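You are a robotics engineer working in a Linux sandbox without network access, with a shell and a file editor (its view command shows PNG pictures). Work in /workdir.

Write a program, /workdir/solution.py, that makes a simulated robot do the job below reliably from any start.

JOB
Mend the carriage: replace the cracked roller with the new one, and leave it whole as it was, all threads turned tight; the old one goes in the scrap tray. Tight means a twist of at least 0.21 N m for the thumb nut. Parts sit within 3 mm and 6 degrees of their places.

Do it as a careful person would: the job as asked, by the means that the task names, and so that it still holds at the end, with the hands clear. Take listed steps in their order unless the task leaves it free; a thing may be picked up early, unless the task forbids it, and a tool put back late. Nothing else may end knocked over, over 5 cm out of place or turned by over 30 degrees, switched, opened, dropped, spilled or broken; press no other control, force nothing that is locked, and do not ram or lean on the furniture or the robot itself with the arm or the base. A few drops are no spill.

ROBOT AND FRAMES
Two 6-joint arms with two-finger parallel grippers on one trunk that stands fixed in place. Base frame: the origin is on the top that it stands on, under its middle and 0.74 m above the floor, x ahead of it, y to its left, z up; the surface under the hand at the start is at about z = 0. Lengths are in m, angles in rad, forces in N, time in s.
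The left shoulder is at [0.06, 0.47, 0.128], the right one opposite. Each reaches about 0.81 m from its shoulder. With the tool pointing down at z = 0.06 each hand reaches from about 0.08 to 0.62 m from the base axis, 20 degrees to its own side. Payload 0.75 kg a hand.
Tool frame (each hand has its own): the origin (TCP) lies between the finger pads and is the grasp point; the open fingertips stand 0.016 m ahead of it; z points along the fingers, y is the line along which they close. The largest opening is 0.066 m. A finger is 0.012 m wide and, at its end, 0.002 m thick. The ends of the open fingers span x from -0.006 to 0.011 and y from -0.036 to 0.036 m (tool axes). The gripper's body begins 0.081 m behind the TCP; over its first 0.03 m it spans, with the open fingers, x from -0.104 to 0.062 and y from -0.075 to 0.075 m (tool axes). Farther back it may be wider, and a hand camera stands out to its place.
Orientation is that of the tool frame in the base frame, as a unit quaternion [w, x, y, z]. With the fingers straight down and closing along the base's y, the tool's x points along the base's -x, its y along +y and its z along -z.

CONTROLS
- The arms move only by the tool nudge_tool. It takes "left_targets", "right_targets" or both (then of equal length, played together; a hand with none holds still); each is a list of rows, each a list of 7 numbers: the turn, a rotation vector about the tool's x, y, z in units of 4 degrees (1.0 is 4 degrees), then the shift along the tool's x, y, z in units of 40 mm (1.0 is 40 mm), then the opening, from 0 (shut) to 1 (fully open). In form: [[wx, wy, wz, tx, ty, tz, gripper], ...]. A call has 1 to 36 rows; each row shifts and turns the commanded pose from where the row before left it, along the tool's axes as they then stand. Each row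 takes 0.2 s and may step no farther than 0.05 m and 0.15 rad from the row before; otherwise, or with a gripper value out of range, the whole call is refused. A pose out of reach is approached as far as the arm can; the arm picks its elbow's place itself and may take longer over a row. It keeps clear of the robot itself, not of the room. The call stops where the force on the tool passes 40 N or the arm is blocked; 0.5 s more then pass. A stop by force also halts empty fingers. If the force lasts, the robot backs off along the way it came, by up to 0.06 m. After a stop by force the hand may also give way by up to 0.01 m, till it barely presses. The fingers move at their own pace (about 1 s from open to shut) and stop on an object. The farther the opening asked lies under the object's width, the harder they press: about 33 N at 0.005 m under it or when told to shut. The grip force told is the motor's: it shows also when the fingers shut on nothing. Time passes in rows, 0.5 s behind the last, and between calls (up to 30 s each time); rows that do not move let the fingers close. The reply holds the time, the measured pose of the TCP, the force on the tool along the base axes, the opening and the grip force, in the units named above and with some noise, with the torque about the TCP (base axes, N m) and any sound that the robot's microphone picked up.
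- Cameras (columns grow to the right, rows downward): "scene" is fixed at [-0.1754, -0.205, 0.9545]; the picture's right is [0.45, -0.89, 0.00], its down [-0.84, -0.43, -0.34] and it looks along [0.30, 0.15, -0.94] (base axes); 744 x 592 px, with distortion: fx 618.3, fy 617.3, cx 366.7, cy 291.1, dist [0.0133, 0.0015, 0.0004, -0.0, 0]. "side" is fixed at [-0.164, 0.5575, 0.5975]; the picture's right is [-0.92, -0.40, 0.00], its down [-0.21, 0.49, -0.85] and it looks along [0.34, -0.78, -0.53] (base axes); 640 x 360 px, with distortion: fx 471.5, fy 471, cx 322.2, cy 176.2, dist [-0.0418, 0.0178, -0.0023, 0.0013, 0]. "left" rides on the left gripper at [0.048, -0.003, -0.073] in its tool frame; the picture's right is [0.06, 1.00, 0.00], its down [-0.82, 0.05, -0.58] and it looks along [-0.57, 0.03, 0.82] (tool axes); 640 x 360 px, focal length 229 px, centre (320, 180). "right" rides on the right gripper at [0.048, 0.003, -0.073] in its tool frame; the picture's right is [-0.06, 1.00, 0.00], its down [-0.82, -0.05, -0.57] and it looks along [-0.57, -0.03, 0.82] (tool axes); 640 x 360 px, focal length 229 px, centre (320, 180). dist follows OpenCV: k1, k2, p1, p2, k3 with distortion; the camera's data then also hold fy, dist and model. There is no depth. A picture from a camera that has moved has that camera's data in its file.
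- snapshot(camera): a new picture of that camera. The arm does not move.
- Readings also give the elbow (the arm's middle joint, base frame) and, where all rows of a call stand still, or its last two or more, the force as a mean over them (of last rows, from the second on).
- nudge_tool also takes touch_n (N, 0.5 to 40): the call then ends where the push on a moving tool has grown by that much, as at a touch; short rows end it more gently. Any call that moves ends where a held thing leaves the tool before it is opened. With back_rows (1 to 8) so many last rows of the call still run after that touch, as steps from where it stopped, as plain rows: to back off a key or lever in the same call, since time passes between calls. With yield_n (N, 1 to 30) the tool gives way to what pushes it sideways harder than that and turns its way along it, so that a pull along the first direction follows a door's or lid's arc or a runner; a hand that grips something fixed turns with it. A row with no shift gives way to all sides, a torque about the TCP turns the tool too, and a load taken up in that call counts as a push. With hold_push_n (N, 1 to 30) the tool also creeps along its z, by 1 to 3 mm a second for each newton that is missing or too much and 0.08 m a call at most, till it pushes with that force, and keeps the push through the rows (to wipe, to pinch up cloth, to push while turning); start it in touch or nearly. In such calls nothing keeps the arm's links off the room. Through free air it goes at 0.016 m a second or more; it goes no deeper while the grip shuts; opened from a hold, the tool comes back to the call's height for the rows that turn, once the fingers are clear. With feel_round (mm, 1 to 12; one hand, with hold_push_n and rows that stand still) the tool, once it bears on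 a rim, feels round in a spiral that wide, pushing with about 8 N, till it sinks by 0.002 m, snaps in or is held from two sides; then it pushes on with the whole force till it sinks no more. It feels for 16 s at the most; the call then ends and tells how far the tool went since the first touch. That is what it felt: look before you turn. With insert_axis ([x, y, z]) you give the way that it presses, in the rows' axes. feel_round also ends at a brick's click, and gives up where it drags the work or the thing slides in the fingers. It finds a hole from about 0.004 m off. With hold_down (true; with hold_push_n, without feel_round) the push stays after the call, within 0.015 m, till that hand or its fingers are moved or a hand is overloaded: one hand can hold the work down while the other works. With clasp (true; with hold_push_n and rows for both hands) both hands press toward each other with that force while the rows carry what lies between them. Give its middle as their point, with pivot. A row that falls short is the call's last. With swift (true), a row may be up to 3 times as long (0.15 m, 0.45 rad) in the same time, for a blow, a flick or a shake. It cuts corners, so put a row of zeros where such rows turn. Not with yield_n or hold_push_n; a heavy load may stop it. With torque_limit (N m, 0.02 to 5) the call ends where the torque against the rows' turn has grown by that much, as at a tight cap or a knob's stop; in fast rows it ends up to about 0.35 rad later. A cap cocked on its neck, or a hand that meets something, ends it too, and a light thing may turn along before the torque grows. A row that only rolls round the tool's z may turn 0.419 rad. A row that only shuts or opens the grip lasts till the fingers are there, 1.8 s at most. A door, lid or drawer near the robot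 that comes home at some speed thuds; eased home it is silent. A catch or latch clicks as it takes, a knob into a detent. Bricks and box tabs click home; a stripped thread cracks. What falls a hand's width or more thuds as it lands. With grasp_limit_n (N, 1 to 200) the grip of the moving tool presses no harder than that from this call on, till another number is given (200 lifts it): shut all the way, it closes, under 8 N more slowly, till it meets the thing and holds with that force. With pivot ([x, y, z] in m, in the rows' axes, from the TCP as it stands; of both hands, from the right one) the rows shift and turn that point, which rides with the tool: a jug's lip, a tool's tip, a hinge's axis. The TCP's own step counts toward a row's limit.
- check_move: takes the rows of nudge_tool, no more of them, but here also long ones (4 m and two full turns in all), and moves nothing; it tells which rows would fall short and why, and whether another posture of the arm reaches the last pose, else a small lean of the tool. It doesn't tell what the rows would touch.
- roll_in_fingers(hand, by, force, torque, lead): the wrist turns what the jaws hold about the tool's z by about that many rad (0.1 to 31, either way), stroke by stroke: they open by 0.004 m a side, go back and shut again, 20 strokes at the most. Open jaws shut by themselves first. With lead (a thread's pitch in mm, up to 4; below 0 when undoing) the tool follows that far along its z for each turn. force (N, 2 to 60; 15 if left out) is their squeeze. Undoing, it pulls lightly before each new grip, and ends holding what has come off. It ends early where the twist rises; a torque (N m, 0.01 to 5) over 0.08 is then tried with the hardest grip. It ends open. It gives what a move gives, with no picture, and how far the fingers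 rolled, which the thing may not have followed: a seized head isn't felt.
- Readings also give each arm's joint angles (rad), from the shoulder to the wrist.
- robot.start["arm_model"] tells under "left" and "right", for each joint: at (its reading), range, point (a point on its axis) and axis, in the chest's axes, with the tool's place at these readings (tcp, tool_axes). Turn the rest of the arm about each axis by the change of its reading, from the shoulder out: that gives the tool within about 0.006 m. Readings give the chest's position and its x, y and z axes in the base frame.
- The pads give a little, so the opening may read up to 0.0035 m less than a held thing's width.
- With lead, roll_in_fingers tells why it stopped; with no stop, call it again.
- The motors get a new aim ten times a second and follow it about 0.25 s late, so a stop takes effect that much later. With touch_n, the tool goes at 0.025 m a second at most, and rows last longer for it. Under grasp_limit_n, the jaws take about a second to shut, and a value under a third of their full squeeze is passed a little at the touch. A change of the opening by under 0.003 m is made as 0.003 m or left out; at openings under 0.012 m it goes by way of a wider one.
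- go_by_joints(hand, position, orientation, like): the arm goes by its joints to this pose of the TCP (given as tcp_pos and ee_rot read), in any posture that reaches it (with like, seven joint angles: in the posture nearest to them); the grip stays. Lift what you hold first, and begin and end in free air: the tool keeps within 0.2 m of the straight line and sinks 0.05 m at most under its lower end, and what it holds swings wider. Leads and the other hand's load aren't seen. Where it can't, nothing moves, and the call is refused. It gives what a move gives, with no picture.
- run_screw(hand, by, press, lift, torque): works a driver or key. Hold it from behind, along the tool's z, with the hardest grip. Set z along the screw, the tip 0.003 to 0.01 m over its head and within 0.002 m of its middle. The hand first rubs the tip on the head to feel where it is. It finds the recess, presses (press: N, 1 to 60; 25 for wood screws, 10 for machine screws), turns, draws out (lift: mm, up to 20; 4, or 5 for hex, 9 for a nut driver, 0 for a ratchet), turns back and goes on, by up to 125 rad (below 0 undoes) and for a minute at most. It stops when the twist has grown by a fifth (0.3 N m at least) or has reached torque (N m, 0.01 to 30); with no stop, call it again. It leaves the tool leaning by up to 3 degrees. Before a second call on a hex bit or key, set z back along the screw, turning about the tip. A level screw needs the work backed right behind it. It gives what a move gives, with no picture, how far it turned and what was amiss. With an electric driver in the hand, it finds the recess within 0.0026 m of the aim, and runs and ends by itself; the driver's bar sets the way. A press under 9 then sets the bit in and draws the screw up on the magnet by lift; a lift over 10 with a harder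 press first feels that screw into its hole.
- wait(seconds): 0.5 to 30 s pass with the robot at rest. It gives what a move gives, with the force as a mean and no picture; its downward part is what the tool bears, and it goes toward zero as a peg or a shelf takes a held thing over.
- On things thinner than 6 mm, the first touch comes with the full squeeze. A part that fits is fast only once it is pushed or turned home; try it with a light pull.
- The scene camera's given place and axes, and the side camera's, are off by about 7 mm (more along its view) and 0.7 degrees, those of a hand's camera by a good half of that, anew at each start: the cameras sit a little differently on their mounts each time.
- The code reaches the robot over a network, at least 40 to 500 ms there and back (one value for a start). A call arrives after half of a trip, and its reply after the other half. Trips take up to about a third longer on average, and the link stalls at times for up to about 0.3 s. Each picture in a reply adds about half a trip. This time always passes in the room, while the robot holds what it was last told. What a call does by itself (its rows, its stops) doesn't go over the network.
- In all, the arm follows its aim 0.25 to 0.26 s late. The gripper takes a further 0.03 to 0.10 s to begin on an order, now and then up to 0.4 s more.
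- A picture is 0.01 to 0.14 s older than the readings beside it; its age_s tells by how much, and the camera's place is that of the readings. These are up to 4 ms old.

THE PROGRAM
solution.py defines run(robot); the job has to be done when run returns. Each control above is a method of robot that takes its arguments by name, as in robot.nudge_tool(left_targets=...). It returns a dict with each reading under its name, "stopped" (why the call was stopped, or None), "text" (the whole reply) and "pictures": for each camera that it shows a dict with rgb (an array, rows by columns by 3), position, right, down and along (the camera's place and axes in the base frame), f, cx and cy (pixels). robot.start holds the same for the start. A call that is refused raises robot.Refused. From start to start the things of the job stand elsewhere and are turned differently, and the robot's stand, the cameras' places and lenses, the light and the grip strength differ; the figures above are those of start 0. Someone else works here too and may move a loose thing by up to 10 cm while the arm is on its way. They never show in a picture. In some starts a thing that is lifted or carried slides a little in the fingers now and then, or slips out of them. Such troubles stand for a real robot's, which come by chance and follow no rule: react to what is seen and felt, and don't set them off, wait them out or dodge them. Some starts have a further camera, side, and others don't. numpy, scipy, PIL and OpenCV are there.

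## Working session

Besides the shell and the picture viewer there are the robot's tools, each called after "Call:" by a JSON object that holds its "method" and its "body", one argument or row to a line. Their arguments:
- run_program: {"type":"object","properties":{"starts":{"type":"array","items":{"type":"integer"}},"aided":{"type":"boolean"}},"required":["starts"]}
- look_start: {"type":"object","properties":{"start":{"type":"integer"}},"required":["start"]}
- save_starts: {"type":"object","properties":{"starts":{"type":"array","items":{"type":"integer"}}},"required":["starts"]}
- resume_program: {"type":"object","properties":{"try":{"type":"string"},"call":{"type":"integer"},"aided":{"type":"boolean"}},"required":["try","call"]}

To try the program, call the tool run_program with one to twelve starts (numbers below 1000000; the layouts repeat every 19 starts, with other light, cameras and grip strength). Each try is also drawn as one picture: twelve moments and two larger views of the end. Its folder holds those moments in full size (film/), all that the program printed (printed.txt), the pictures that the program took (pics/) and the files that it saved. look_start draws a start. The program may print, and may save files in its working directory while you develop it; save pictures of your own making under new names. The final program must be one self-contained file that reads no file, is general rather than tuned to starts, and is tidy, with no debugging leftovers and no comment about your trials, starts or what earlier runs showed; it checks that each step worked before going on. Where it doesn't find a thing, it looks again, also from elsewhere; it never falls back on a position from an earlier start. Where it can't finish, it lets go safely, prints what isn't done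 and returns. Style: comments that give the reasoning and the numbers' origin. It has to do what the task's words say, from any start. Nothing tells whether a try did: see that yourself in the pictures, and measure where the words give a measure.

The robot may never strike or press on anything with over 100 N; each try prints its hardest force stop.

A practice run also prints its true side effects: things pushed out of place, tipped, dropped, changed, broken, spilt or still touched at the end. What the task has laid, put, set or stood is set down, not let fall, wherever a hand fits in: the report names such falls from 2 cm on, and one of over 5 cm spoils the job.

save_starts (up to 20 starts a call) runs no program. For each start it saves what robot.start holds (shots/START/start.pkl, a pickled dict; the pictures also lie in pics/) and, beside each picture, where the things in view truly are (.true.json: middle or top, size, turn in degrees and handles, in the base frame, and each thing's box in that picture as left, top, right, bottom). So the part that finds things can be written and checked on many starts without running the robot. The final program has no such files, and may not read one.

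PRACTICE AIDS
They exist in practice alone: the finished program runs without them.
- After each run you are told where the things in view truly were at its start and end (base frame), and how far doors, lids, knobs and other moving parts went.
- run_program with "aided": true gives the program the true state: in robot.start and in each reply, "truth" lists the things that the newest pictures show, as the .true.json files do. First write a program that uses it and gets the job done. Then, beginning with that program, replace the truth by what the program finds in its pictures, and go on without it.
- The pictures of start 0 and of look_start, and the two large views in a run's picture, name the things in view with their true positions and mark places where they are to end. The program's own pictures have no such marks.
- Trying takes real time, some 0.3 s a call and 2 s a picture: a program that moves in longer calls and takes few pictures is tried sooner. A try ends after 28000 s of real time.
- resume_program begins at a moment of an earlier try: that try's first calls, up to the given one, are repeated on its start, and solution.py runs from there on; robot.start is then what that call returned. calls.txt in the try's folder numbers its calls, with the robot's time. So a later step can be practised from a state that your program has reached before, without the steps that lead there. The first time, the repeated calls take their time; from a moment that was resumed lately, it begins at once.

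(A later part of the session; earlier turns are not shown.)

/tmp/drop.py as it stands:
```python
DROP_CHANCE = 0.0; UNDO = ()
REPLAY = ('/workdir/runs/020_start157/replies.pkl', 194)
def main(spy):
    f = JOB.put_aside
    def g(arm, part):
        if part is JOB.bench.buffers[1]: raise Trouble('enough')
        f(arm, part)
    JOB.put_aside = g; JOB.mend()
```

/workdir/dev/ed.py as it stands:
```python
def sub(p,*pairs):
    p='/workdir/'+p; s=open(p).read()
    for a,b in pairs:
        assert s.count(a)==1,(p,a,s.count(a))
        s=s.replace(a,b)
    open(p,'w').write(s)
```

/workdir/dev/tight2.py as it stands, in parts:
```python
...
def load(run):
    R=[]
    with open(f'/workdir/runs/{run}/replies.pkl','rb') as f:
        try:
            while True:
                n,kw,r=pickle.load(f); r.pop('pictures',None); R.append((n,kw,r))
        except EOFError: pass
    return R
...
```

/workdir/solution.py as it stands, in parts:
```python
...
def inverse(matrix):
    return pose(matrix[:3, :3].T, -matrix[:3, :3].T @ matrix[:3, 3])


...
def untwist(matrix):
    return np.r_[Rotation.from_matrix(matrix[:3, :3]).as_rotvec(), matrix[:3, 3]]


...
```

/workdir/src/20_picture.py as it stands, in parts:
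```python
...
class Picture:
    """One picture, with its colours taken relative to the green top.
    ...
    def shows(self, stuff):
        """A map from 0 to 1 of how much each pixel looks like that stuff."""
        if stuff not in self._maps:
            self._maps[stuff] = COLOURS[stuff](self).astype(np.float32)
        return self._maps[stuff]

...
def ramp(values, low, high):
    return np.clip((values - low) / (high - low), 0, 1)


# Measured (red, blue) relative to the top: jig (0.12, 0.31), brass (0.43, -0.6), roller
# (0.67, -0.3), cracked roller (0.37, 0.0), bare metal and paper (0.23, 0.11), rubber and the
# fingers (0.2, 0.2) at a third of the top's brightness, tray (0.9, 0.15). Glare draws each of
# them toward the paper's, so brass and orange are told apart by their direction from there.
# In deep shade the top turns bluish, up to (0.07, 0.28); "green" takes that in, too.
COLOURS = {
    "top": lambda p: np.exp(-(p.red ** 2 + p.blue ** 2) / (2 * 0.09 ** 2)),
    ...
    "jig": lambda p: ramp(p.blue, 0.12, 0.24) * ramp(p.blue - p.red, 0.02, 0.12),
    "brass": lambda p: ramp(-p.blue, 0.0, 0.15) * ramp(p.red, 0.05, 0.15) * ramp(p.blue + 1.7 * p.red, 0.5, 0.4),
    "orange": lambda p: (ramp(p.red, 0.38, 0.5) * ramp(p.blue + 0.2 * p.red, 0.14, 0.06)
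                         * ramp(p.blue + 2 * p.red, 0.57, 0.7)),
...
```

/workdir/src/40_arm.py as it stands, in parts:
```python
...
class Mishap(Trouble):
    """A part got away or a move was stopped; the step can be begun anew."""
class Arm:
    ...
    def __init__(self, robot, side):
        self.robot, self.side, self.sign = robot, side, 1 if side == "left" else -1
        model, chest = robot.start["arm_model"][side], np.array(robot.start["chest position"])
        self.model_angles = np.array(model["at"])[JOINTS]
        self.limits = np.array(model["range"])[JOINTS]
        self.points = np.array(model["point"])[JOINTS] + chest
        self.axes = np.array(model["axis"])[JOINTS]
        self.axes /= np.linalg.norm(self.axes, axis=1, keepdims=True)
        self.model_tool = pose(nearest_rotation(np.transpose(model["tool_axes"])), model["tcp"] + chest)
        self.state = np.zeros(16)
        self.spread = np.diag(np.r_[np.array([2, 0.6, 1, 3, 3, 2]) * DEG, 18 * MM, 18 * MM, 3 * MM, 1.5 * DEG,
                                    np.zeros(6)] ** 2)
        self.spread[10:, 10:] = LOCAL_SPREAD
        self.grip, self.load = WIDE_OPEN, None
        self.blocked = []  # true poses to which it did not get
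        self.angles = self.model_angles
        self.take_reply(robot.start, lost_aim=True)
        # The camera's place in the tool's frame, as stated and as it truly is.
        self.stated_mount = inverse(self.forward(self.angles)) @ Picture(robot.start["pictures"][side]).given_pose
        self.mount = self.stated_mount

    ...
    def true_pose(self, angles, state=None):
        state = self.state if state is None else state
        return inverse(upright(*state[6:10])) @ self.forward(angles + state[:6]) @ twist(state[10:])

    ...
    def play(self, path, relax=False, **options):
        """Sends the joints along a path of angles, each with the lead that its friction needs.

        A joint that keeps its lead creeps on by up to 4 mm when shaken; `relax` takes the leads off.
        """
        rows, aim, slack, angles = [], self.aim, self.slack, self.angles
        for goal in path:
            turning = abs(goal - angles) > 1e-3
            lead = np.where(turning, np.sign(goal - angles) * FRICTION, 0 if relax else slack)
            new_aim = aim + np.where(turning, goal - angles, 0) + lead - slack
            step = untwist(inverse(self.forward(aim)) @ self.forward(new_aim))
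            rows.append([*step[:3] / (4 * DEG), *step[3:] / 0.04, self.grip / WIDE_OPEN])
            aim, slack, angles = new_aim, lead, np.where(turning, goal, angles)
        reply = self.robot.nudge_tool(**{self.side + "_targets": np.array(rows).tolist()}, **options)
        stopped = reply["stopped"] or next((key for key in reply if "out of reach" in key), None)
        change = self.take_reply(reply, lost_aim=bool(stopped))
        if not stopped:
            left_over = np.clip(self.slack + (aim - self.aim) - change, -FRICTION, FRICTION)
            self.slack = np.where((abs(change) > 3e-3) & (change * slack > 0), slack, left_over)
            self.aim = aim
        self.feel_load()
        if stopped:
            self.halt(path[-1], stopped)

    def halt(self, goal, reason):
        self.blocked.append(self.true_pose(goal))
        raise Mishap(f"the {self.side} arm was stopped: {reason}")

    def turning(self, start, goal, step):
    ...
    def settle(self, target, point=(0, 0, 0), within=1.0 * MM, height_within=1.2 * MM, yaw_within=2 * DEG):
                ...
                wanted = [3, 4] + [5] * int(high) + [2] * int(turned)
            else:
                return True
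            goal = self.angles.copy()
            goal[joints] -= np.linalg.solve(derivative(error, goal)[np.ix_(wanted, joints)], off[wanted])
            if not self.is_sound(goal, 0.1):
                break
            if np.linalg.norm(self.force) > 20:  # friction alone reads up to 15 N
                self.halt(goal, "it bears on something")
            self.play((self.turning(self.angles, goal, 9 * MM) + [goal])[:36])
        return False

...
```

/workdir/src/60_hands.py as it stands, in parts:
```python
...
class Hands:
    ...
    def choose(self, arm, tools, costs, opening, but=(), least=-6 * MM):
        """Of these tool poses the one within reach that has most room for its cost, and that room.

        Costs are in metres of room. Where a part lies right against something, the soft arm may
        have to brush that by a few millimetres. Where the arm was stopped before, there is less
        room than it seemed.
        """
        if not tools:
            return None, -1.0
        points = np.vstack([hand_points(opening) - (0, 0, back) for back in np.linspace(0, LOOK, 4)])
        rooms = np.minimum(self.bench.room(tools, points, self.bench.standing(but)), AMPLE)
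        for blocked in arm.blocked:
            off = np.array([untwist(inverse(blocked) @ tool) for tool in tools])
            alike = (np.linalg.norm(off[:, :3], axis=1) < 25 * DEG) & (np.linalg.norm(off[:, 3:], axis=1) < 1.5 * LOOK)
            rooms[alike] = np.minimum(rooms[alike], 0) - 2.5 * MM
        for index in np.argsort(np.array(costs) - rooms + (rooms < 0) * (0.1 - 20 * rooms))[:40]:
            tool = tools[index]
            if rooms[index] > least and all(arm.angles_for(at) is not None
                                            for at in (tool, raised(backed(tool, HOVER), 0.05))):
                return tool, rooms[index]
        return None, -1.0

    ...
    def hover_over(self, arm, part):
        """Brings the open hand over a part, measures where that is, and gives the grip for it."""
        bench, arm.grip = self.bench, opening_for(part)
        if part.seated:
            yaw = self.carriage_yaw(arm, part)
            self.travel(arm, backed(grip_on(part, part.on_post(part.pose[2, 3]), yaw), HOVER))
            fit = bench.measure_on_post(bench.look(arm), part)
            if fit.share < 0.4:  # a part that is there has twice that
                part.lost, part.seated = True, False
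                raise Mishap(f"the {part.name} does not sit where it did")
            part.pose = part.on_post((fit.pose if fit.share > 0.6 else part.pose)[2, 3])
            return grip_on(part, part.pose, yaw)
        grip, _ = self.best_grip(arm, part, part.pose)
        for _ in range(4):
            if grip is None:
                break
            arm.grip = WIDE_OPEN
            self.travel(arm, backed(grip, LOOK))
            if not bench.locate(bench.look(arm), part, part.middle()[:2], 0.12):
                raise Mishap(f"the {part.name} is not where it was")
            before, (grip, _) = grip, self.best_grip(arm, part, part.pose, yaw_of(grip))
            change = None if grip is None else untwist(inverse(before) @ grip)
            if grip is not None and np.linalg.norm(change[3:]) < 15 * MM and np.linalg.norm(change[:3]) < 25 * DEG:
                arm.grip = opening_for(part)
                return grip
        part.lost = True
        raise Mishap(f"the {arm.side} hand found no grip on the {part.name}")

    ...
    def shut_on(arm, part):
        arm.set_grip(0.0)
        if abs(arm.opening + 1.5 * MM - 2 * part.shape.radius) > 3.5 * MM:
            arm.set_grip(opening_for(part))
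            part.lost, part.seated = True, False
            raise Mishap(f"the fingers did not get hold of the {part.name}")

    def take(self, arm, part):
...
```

View /workdir/view/a.png

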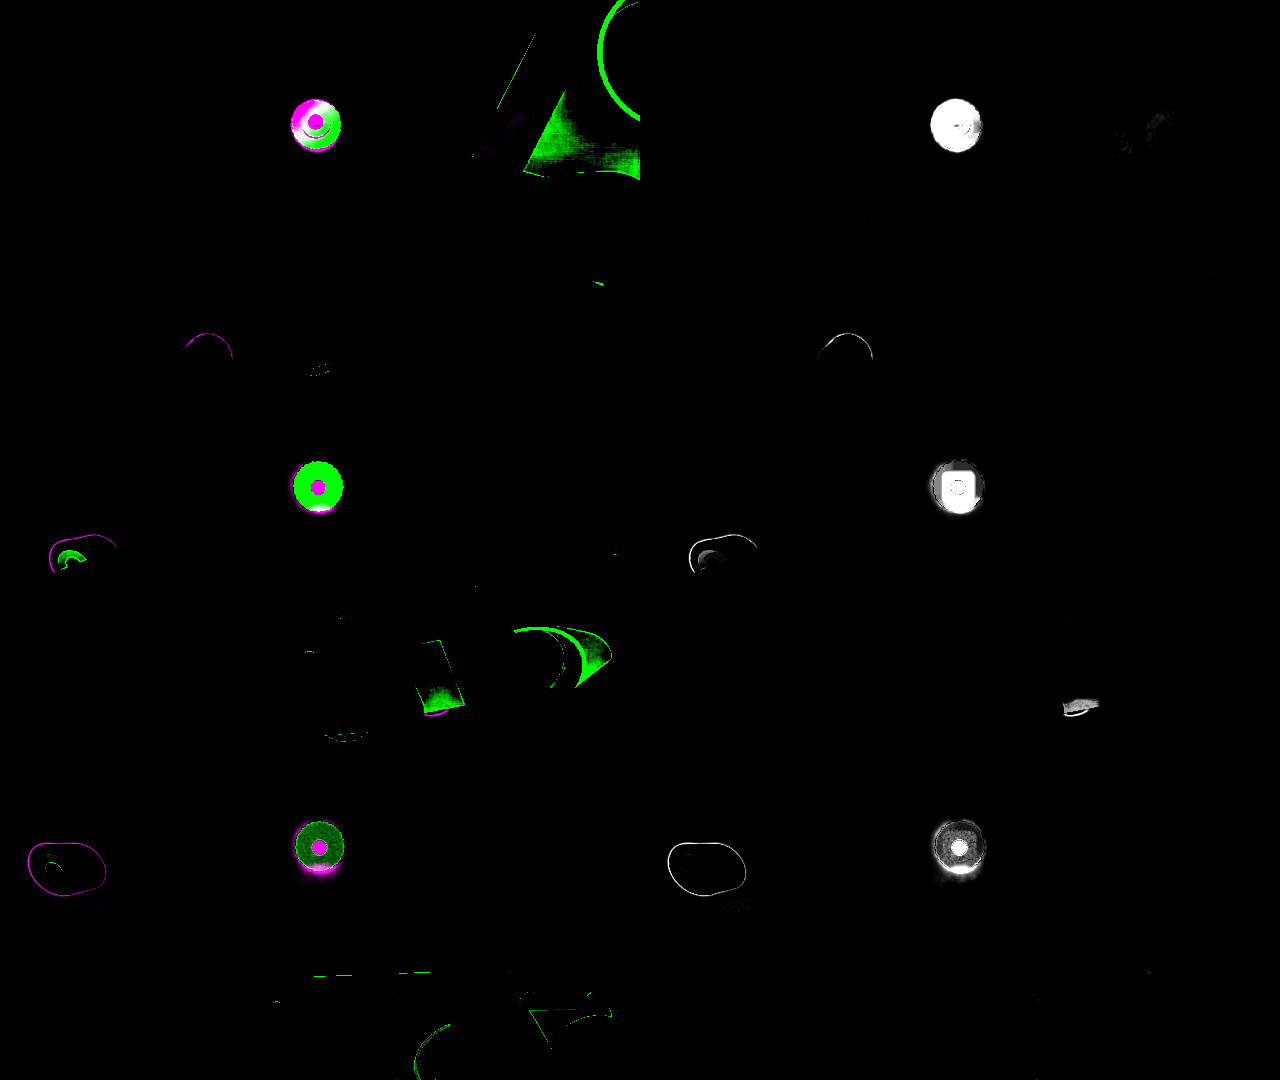

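```bash
cd /workdir && echo "DROP_CHANCE = 0.0; UNDO = ()" > /tmp/drop.py && dev/build.sh dev/devtools.py /tmp/drop.py && (python3 dev/evalc.py nut > /tmp/nut_old.txt 2>&1; tail -15 /tmp/nut_old.txt) && python3 - <<'EOF'
import sys; sys.path.insert(0,'dev')
from ed import sub
sub('src/20_picture.py',
('''    return np.clip((values - low) / (high - low), 0, 1)
''','''    return np.clip((values - low) / (high - low), 0, 1)


def with_glare(picture, shown):
    """Brass that mirrors the lamp burns out to white; that counts within 20 pixels of what keeps its colour."""
    burnt = ramp(picture.light - np.percentile(picture.light, 99.9), -0.08, -0.04)
    near = cv2.dilate(cv2.erode(shown, np.ones((3, 3))), np.ones((43, 43)))
    return np.maximum(shown, burnt * near)
'''),
('''    "brass": lambda p: ramp(-p.blue, 0.0, 0.15) * ramp(p.red, 0.05, 0.15) * ramp(p.blue + 1.7 * p.red, 0.5, 0.4),
''','''    "brass": lambda p: with_glare(p, ramp(-p.blue, 0.0, 0.15) * ramp(p.red, 0.05, 0.15)
                                  * ramp(p.blue + 1.7 * p.red, 0.5, 0.4)),
'''))
sub('src/40_arm.py',
("""        self.blocked = []  # true poses to which it did not get
""","""        self.failures = []  # true poses to which it did not get, or that were of no use
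"""),
("""            self.halt(path[-1], stopped)

    def halt(self, goal, reason):
        self.blocked.append(self.true_pose(goal))
        raise Mishap(f"the {self.side} arm was stopped: {reason}")
""","""            self.fail(f"the {self.side} arm was stopped: {stopped}", path[-1])

    def fail(self, reason, angles):
        self.failures.append(self.true_pose(angles))
        raise Mishap(reason)
"""),
("""self.halt(goal, "it bears on something")""","""self.fail(f"the {self.side} hand bears on something", goal)"""))
sub('src/60_hands.py',
("""        have to brush that by a few millimetres. Where the arm was stopped before, there is less
        room than it seemed.
""","""        have to brush that by a few millimetres. A pose like one that has failed counts as having
        less room than that, so that another is tried.
"""),
("""        for blocked in arm.blocked:
            off = np.array([untwist(inverse(blocked) @ tool) for tool in tools])
""","""        for failure in arm.failures:
            off = np.array([untwist(inverse(failure) @ tool) for tool in tools])
"""),
("""                raise Mishap(f"the {part.name} is not where it was")
""","""                arm.fail(f"the {part.name} does not show where it was", arm.angles)
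"""),
("""            raise Mishap(f"the fingers did not get hold of the {part.name}")
""","""            arm.fail(f"the fingers did not get hold of the {part.name}", arm.angles)
"""))
EOF
dev/build.sh dev/devtools.py /tmp/drop.py && python3 dev/evalc.py nut > /tmp/nut_new.txt 2>&1; diff /tmp/nut_old.txt /tmp/nut_new.txt; cat > /tmp/gl.py <<'EOF'
import sys,json,cv2,numpy as np
sys.path.insert(0,'/workdir')
import solution as S
from PIL import Image
d='runs/023_start208/pics/'
rows=[]
for k in ['122_right','133_right','142_right','154_right','107_right','147_scene']:
    j=json.load(open(d+k+'.json')); j['rgb']=np.array(Image.open(d+k+'.png').convert('RGB')); p=S.Picture(j)
    rows.append(cv2.resize((0.35*j['rgb'][...,::-1]+160*p.shows('brass')[...,None]*np.array([1,0,1])).astype(np.uint8),(640,360)))
cv2.imwrite('view/a.png',np.vstack([np.hstack(rows[i:i+2]) for i in (0,2,4)]))
EOF
python3 /tmp/gl.py
```

```text
nut 1 85 loose tilt 115/180 [-2.7  2.3  7.9] d 211 [ -44. -200.    8.] unseen
nut 14 84 loose tilt 90/90 [-4.8  3.7 -4.2] d 219 [ -67. -153.   18.] 
nut 14 143 loose tilt 90/90 [ 2.9 -3.4 -4.2] d 138 [ -54. -159.   18.] 
nut 3 162 loose tilt 180/180 [-6.8  0.3  0.1] d 136 [-115.  150.    8.] 
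nut 3 477 held tilt 11/156 [-2.1 -0.4 -6.1] d 96 [ 7. 72. 84.] 
nut 3 479 held tilt 1/160 [ 0.7 -1.4 -5.5] d 96 [ 1. 72. 89.] 
nut 3 485 held tilt 0/159 [-0.3 -2.5 -5.1] d 96 [ 1. 74. 82.] 
nut 3 497 held tilt 3/161 [-0.1 -1.4 -6.1] d 96 [ 0. 73. 82.] 
nut 3 501 held tilt 4/161 [ 0.4 -2.1 -5.6] d 96 [ 1. 72. 81.] 
nut 3 506 held tilt 0/158 [ 0.4 -1.9 -5.4] d 96 [ 0. 71. 75.] 
nut 9 466 loose tilt 109/180 [-1.6 -3.2  7.6] d 156 [138. -52.   8.] unseen
nut 9 472 loose tilt 0/180 [0.8 0.1 0. ] d 192 [138. -52.   8.] 
nut 9 503 held tilt 1/179 [-0.4 -0.4 -5. ] d 92 [  4. -69.  91.] 
nut 9 757 loose tilt 129/90 [  4.8 -10.4   1.7] d 256 [-151.  -30.   14.] 
nut bad 14 of 162 held err med [-0.3 -0.1 -0.   0.4] p90 [0.9 1.1 1.6 3.6] 77s
2a3
> nut 14 99 loose tilt 97/90 [ 1.  -1.8 -3.4] d 136 [ -67. -153.   18.] 
15c16
< nut bad 14 of 162 held err med [-0.3 -0.1 -0.   0.4] p90 [0.9 1.1 1.6 3.6] 77s
---
> nut bad 15 of 162 held err med [-0.3 -0.1 -0.   0.4] p90 [0.9 1.1 1.6 3.6] 80s
```

View /workdir/view/a.png

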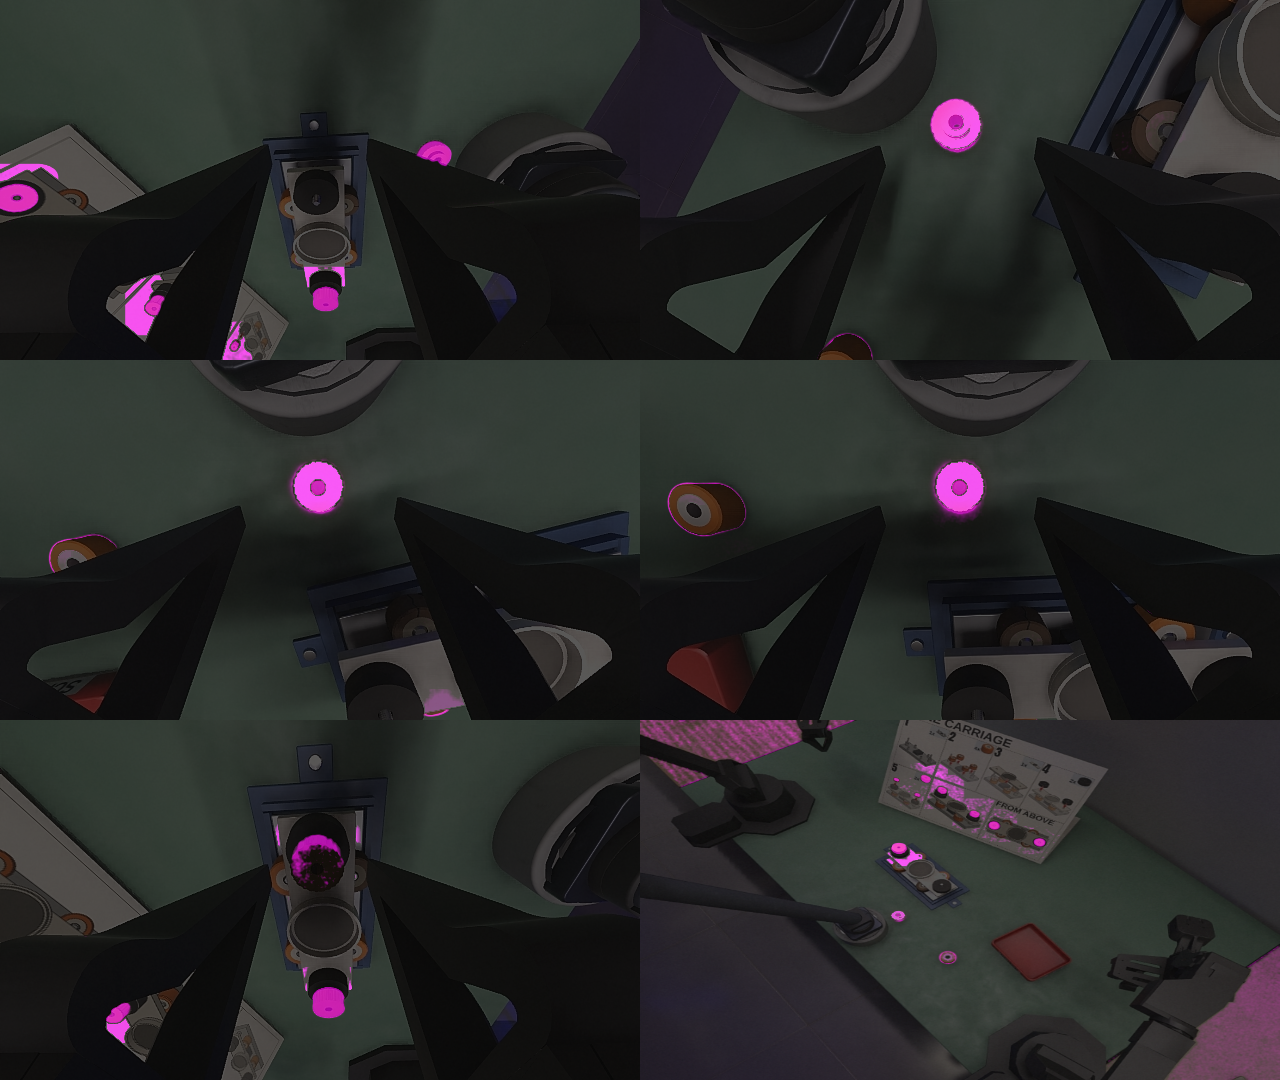

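```bash
cd /workdir && cat dev/phantom.py; (time python3 dev/phantom.py nut 020_start146 020_start153 020_start158 019_start143 018_start112 019_start150) 2>&1 | tail -20 | cut -c1-200
```

```text
"""Looks for parts that aren't there, in stored pictures."""
import sys; sys.path.insert(0,'/workdir/dev')
from cases import *
import time
N={}
for run in sys.argv[2:]:
    R=loads(f'/workdir/runs/{run}/replies.pkl'); C=loads(f'/workdir/runs/{run}/cases.pkl')
    origin=np.r_[[t for t in R[0][2]['truth'] if t['name']=='cup deck'][0]['centre'][:2],0]
    for c in C:
        if c['held'] or len(c['args'])!=2 or 'tray' in c['name']: continue
        c['data']=list(R[c['n']][2]['pictures'].values())[0]; c['origin']=origin
        b,part,p=setup(c); b.place_robot(b.mast.pose)
        if not b.locate(p,part,*c['args']): continue
        if np.linalg.norm(truth(c,part.pose)[0]-part.pose[:3,3])>0.02: part.lost=True
        centre=c['tool'][:2,3]
        for name in sys.argv[1].split(','):
            ph=Thing(name,shape_of(name)); 
            if ph.shape is DECK: continue
            ok=b.locate(p,ph,centre,0.2); N[name]=N.get(name,np.zeros(2,int))+(1,ok)
            if ok:
                print(run,c['n'],name,ph.middle()*1000,f'tilt {np.degrees(tilt_of(ph.pose)):.0f} low {ph.shape.lowest(ph.pose)*1000:.0f}',flush=True)
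                im=canvas(p,1); dots(im,model_px(b,p,ph,ph.pose),(0,255,255),1); cv2.putText(im,f'{run} {c["n"]} {name}',(5,20),0,.6,(0,255,255),2); cv2.imwrite(f'/tmp/ph/{run}_{c["n"]}_{name}.jpg',im)
print(N)
018_start112 302 nut [-19.7 154.2  13.7] tilt 64 low 0
019_start150 335 nut [-24.3 140.3  21.7] tilt 2 low 13
{'nut': array([108,   2])}

real	1m24.156s
user	1m22.527s
sys	0m0.716s
```

```bash
cd /workdir && (time python3 dev/evalrun.py '020_start1*') 2>&1 | tail -30 | cut -c1-200
```

```text
020_start146 310 new roller ERR nan [ 84.8 186.6   8. ] 0 None
020_start146 457 right thumb nut ERR 13.0 [-20.4 164.1  14. ] 74 0
020_start154 103 right thumb nut ERR 250.0 [ -47.7 -173.2   35.9] 112 0
020_start154 109 right thumb nut ERR 245.0 [ -61.3 -164.2   27.5] 0 0
020_start156 108 right buffer MISS [   4. -136.    9.] 173 d 193
020_start156 117 right buffer ERR 7.0 [   4.4 -139.    15.4] 30 173
020_start169 327 left thumb nut ERR nan [-141.   115.1    8. ] 180 None
020_start169 333 left thumb nut ERR nan [-140.9  115.1    8. ] 180 None
Counter({True: 150, False: 46})

real	1m53.469s
user	2m1.827s
sys	0m2.221s
```

```bash
cd /workdir && cp solution.py /tmp/sol_new.py && cat /tmp/final_v1.py dev/devtools.py /tmp/drop.py > solution.py && (python3 dev/phantom.py nut 018_start112 019_start150 | cut -c1-200; python3 dev/evalrun.py '020_start146' ; python3 dev/evalrun.py '020_start154'); cp /tmp/sol_new.py solution.py; grep -E "^\[(10[0-9]|11[0-9]) " runs/020_start154/log.txt | cut -c1-210 | head -30
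```

```text
018_start112 302 nut [-19.7 154.2  13.7] tilt 64 low 0
019_start150 335 nut [-24.3 140.3  21.7] tilt 2 low 13
{'nut': array([33,  2])}
020_start146 310 new roller ERR nan [ 84.8 186.6   8. ] 0 None
020_start146 457 right thumb nut ERR 13.0 [-20.4 164.1  14. ] 74 0
Counter({True: 19, False: 4})
020_start154 103 right thumb nut ERR 250.0 [ -47.7 -173.2   35.9] 112 0
020_start154 109 right thumb nut ERR 245.0 [ -61.3 -164.2   27.5] 0 0
Counter({True: 15, False: 6})
[100 202s]     look right [  81.6 -146.9  131.3] tilt [ 0.1 -0.5] yaw 89.8 | ok 144 0.91 innov 0.10 [-0.1  0.  -0. ] chassis [-0.2  0.2] 0.15
[100 202s]     spot right thumb nut None 0.17 
[100 202s]       locate right thumb nut False [  -6.6 -150.1   81.7] tilt [-0.2 -0.6] yaw -0.5 T 0 shares [0. 0. 0. 0.] true [ 0. 70. 57.] tilt 0 yaw 0.0
[103 207s]     look right [  -1.3 -280.1  128.6] tilt [0.6 0.2] yaw 89.9 | ok 244 0.82 innov 0.09 [ 0.8 -0.3 -0.3] chassis [0.1 0.1] 0.14
[103 207s]     spot right thumb nut [ -53.8 -137.8    0. ] tilt [0. 0.] yaw -0.0 0.50 
[103 207s]       locate right thumb nut True [ -41.1 -176.6   39. ] tilt [ 47.3 -23.9] yaw 155.6 T 112 shares [0.24 0.42 0.22 0.31 0.46 0.44 0.51 0.55 0.54 0.55 0.54 0.27 0.6  0.5  0.68 0.66] true [ 0. 70. 57.]
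[106 214s]     look right [ -48.4 -172.2  129.5] tilt [-0.2 -0.2] yaw -0.1 | ok 180 0.94 innov 0.12 [0.1 1.  0.5] chassis [-0.1  0.1] 0.26
[106 214s]     spot right thumb nut None 0.01 
[106 214s]       locate right thumb nut False [ -41.1 -176.6   39. ] tilt [ 47.3 -23.9] yaw 155.6 T 0 shares [0.28 0.06 0.31] true [ 0. 70. 57.] tilt 0 yaw 0.0
[109 221s]     look right [ -98.8 -259.7  126.1] tilt [-0.1  0.8] yaw 89.7 | ok 161 0.84 innov 0.04 [ 0.3 -0.3  0.3] chassis [ 0. -0.] 0.07
[109 221s]     spot right thumb nut [ -53.8 -139.8    0. ] tilt [0. 0.] yaw -0.0 0.53 
[109 221s]       locate right thumb nut True [ -61.5 -164.6   20. ] tilt [0.1 0.3] yaw -119.8 T 0 shares [0.21 0.3  0.29 0.37 0.6  0.64 0.75 0.74 0.66 0.63 0.64 0.62 0.7  0.62 0.55 0.43] true [ 0. 70. 57.] tilt
[112 228s]     look right [ -61.4 -164.   130.7] tilt [-0.2 -0.2] yaw -0.1 | ok 176 0.92 innov 0.06 [0.  0.6 0.3] chassis [-0.2  0.2] 0.21
[112 228s]     spot right thumb nut None 0.02 
[112 228s]       locate right thumb nut False [ -61.5 -164.6   20. ] tilt [0.1 0.3] yaw -119.8 T 0 shares [0.1  0.06 0.11] true [ 0. 70. 57.] tilt 0 yaw 0.0
[115 235s]     look right [ 151.3 -299.2  129.9] tilt [ 0.1 -0. ] yaw 89.8 | no 18 1.00 innov 0.00 [0. 0. 0.] chassis [0. 0.] 0.00
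[115 235s]     spot right thumb nut [ 310.2 -295.8    0. ] tilt [0. 0.] yaw -0.0 0.90 
[115 235s]       locate right thumb nut True [ 302.1 -288.4   13.8] tilt [-16.4  54.9] yaw -73.3 T 90 shares [0.39 0.42 0.94 0.93 0.89 0.82 0.93 0.95 0.94 0.46 0.45 0.54 0.52 0.44 0.88 0.51] true [ 303. -295.  
[115 235s]     best grip right [ 307.7 -305.6   21.1] tilt [ 15.3 -43.8] yaw 106.7 20.0
[115 235s]     best grip left None -1000.0
[115 235s]     best grip right [ 307.7 -305.6   21.1] tilt [ 15.3 -43.8] yaw 106.7 20.0
[115 235s]     best grip left None -1000.0
[115 235s] TAKE right right thumb nut
[115 235s]     best grip right [ 307.7 -305.6   21.1] tilt [ 15.3 -43.8] yaw 106.7 20.0
[118 244s]     look right [ 318.3 -333.6   46.1] tilt [ 15.7 -44. ] yaw 106.6 | no 22 0.45 innov 0.00 [0. 0. 0.] chassis [0. 0.] 0.00
[118 244s]     spot right thumb nut [ 302.6 -297.9    0. ] tilt [0. 0.] yaw -0.0 1.12 
[118 244s]       locate right thumb nut True [ 299.2 -284.3   13.7] tilt [ 15.8 -55.1] yaw -74.0 T 89 shares [0.3  0.12 0.41 0.41 0.39 0.37 0.38 0.4  0.39 0.34 0.4  0.41 0.44 0.36 0.49 0.36] true [ 303. -295.  
[118 244s]     best grip right [ 304.6 -301.5   21.3] tilt [ 14.7 -43.6] yaw 106.0 20.0
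[119 247s]     settle True in 0 off [-0.4 -1.2 -1. ] tilt [ 14.8 -43.5]
```

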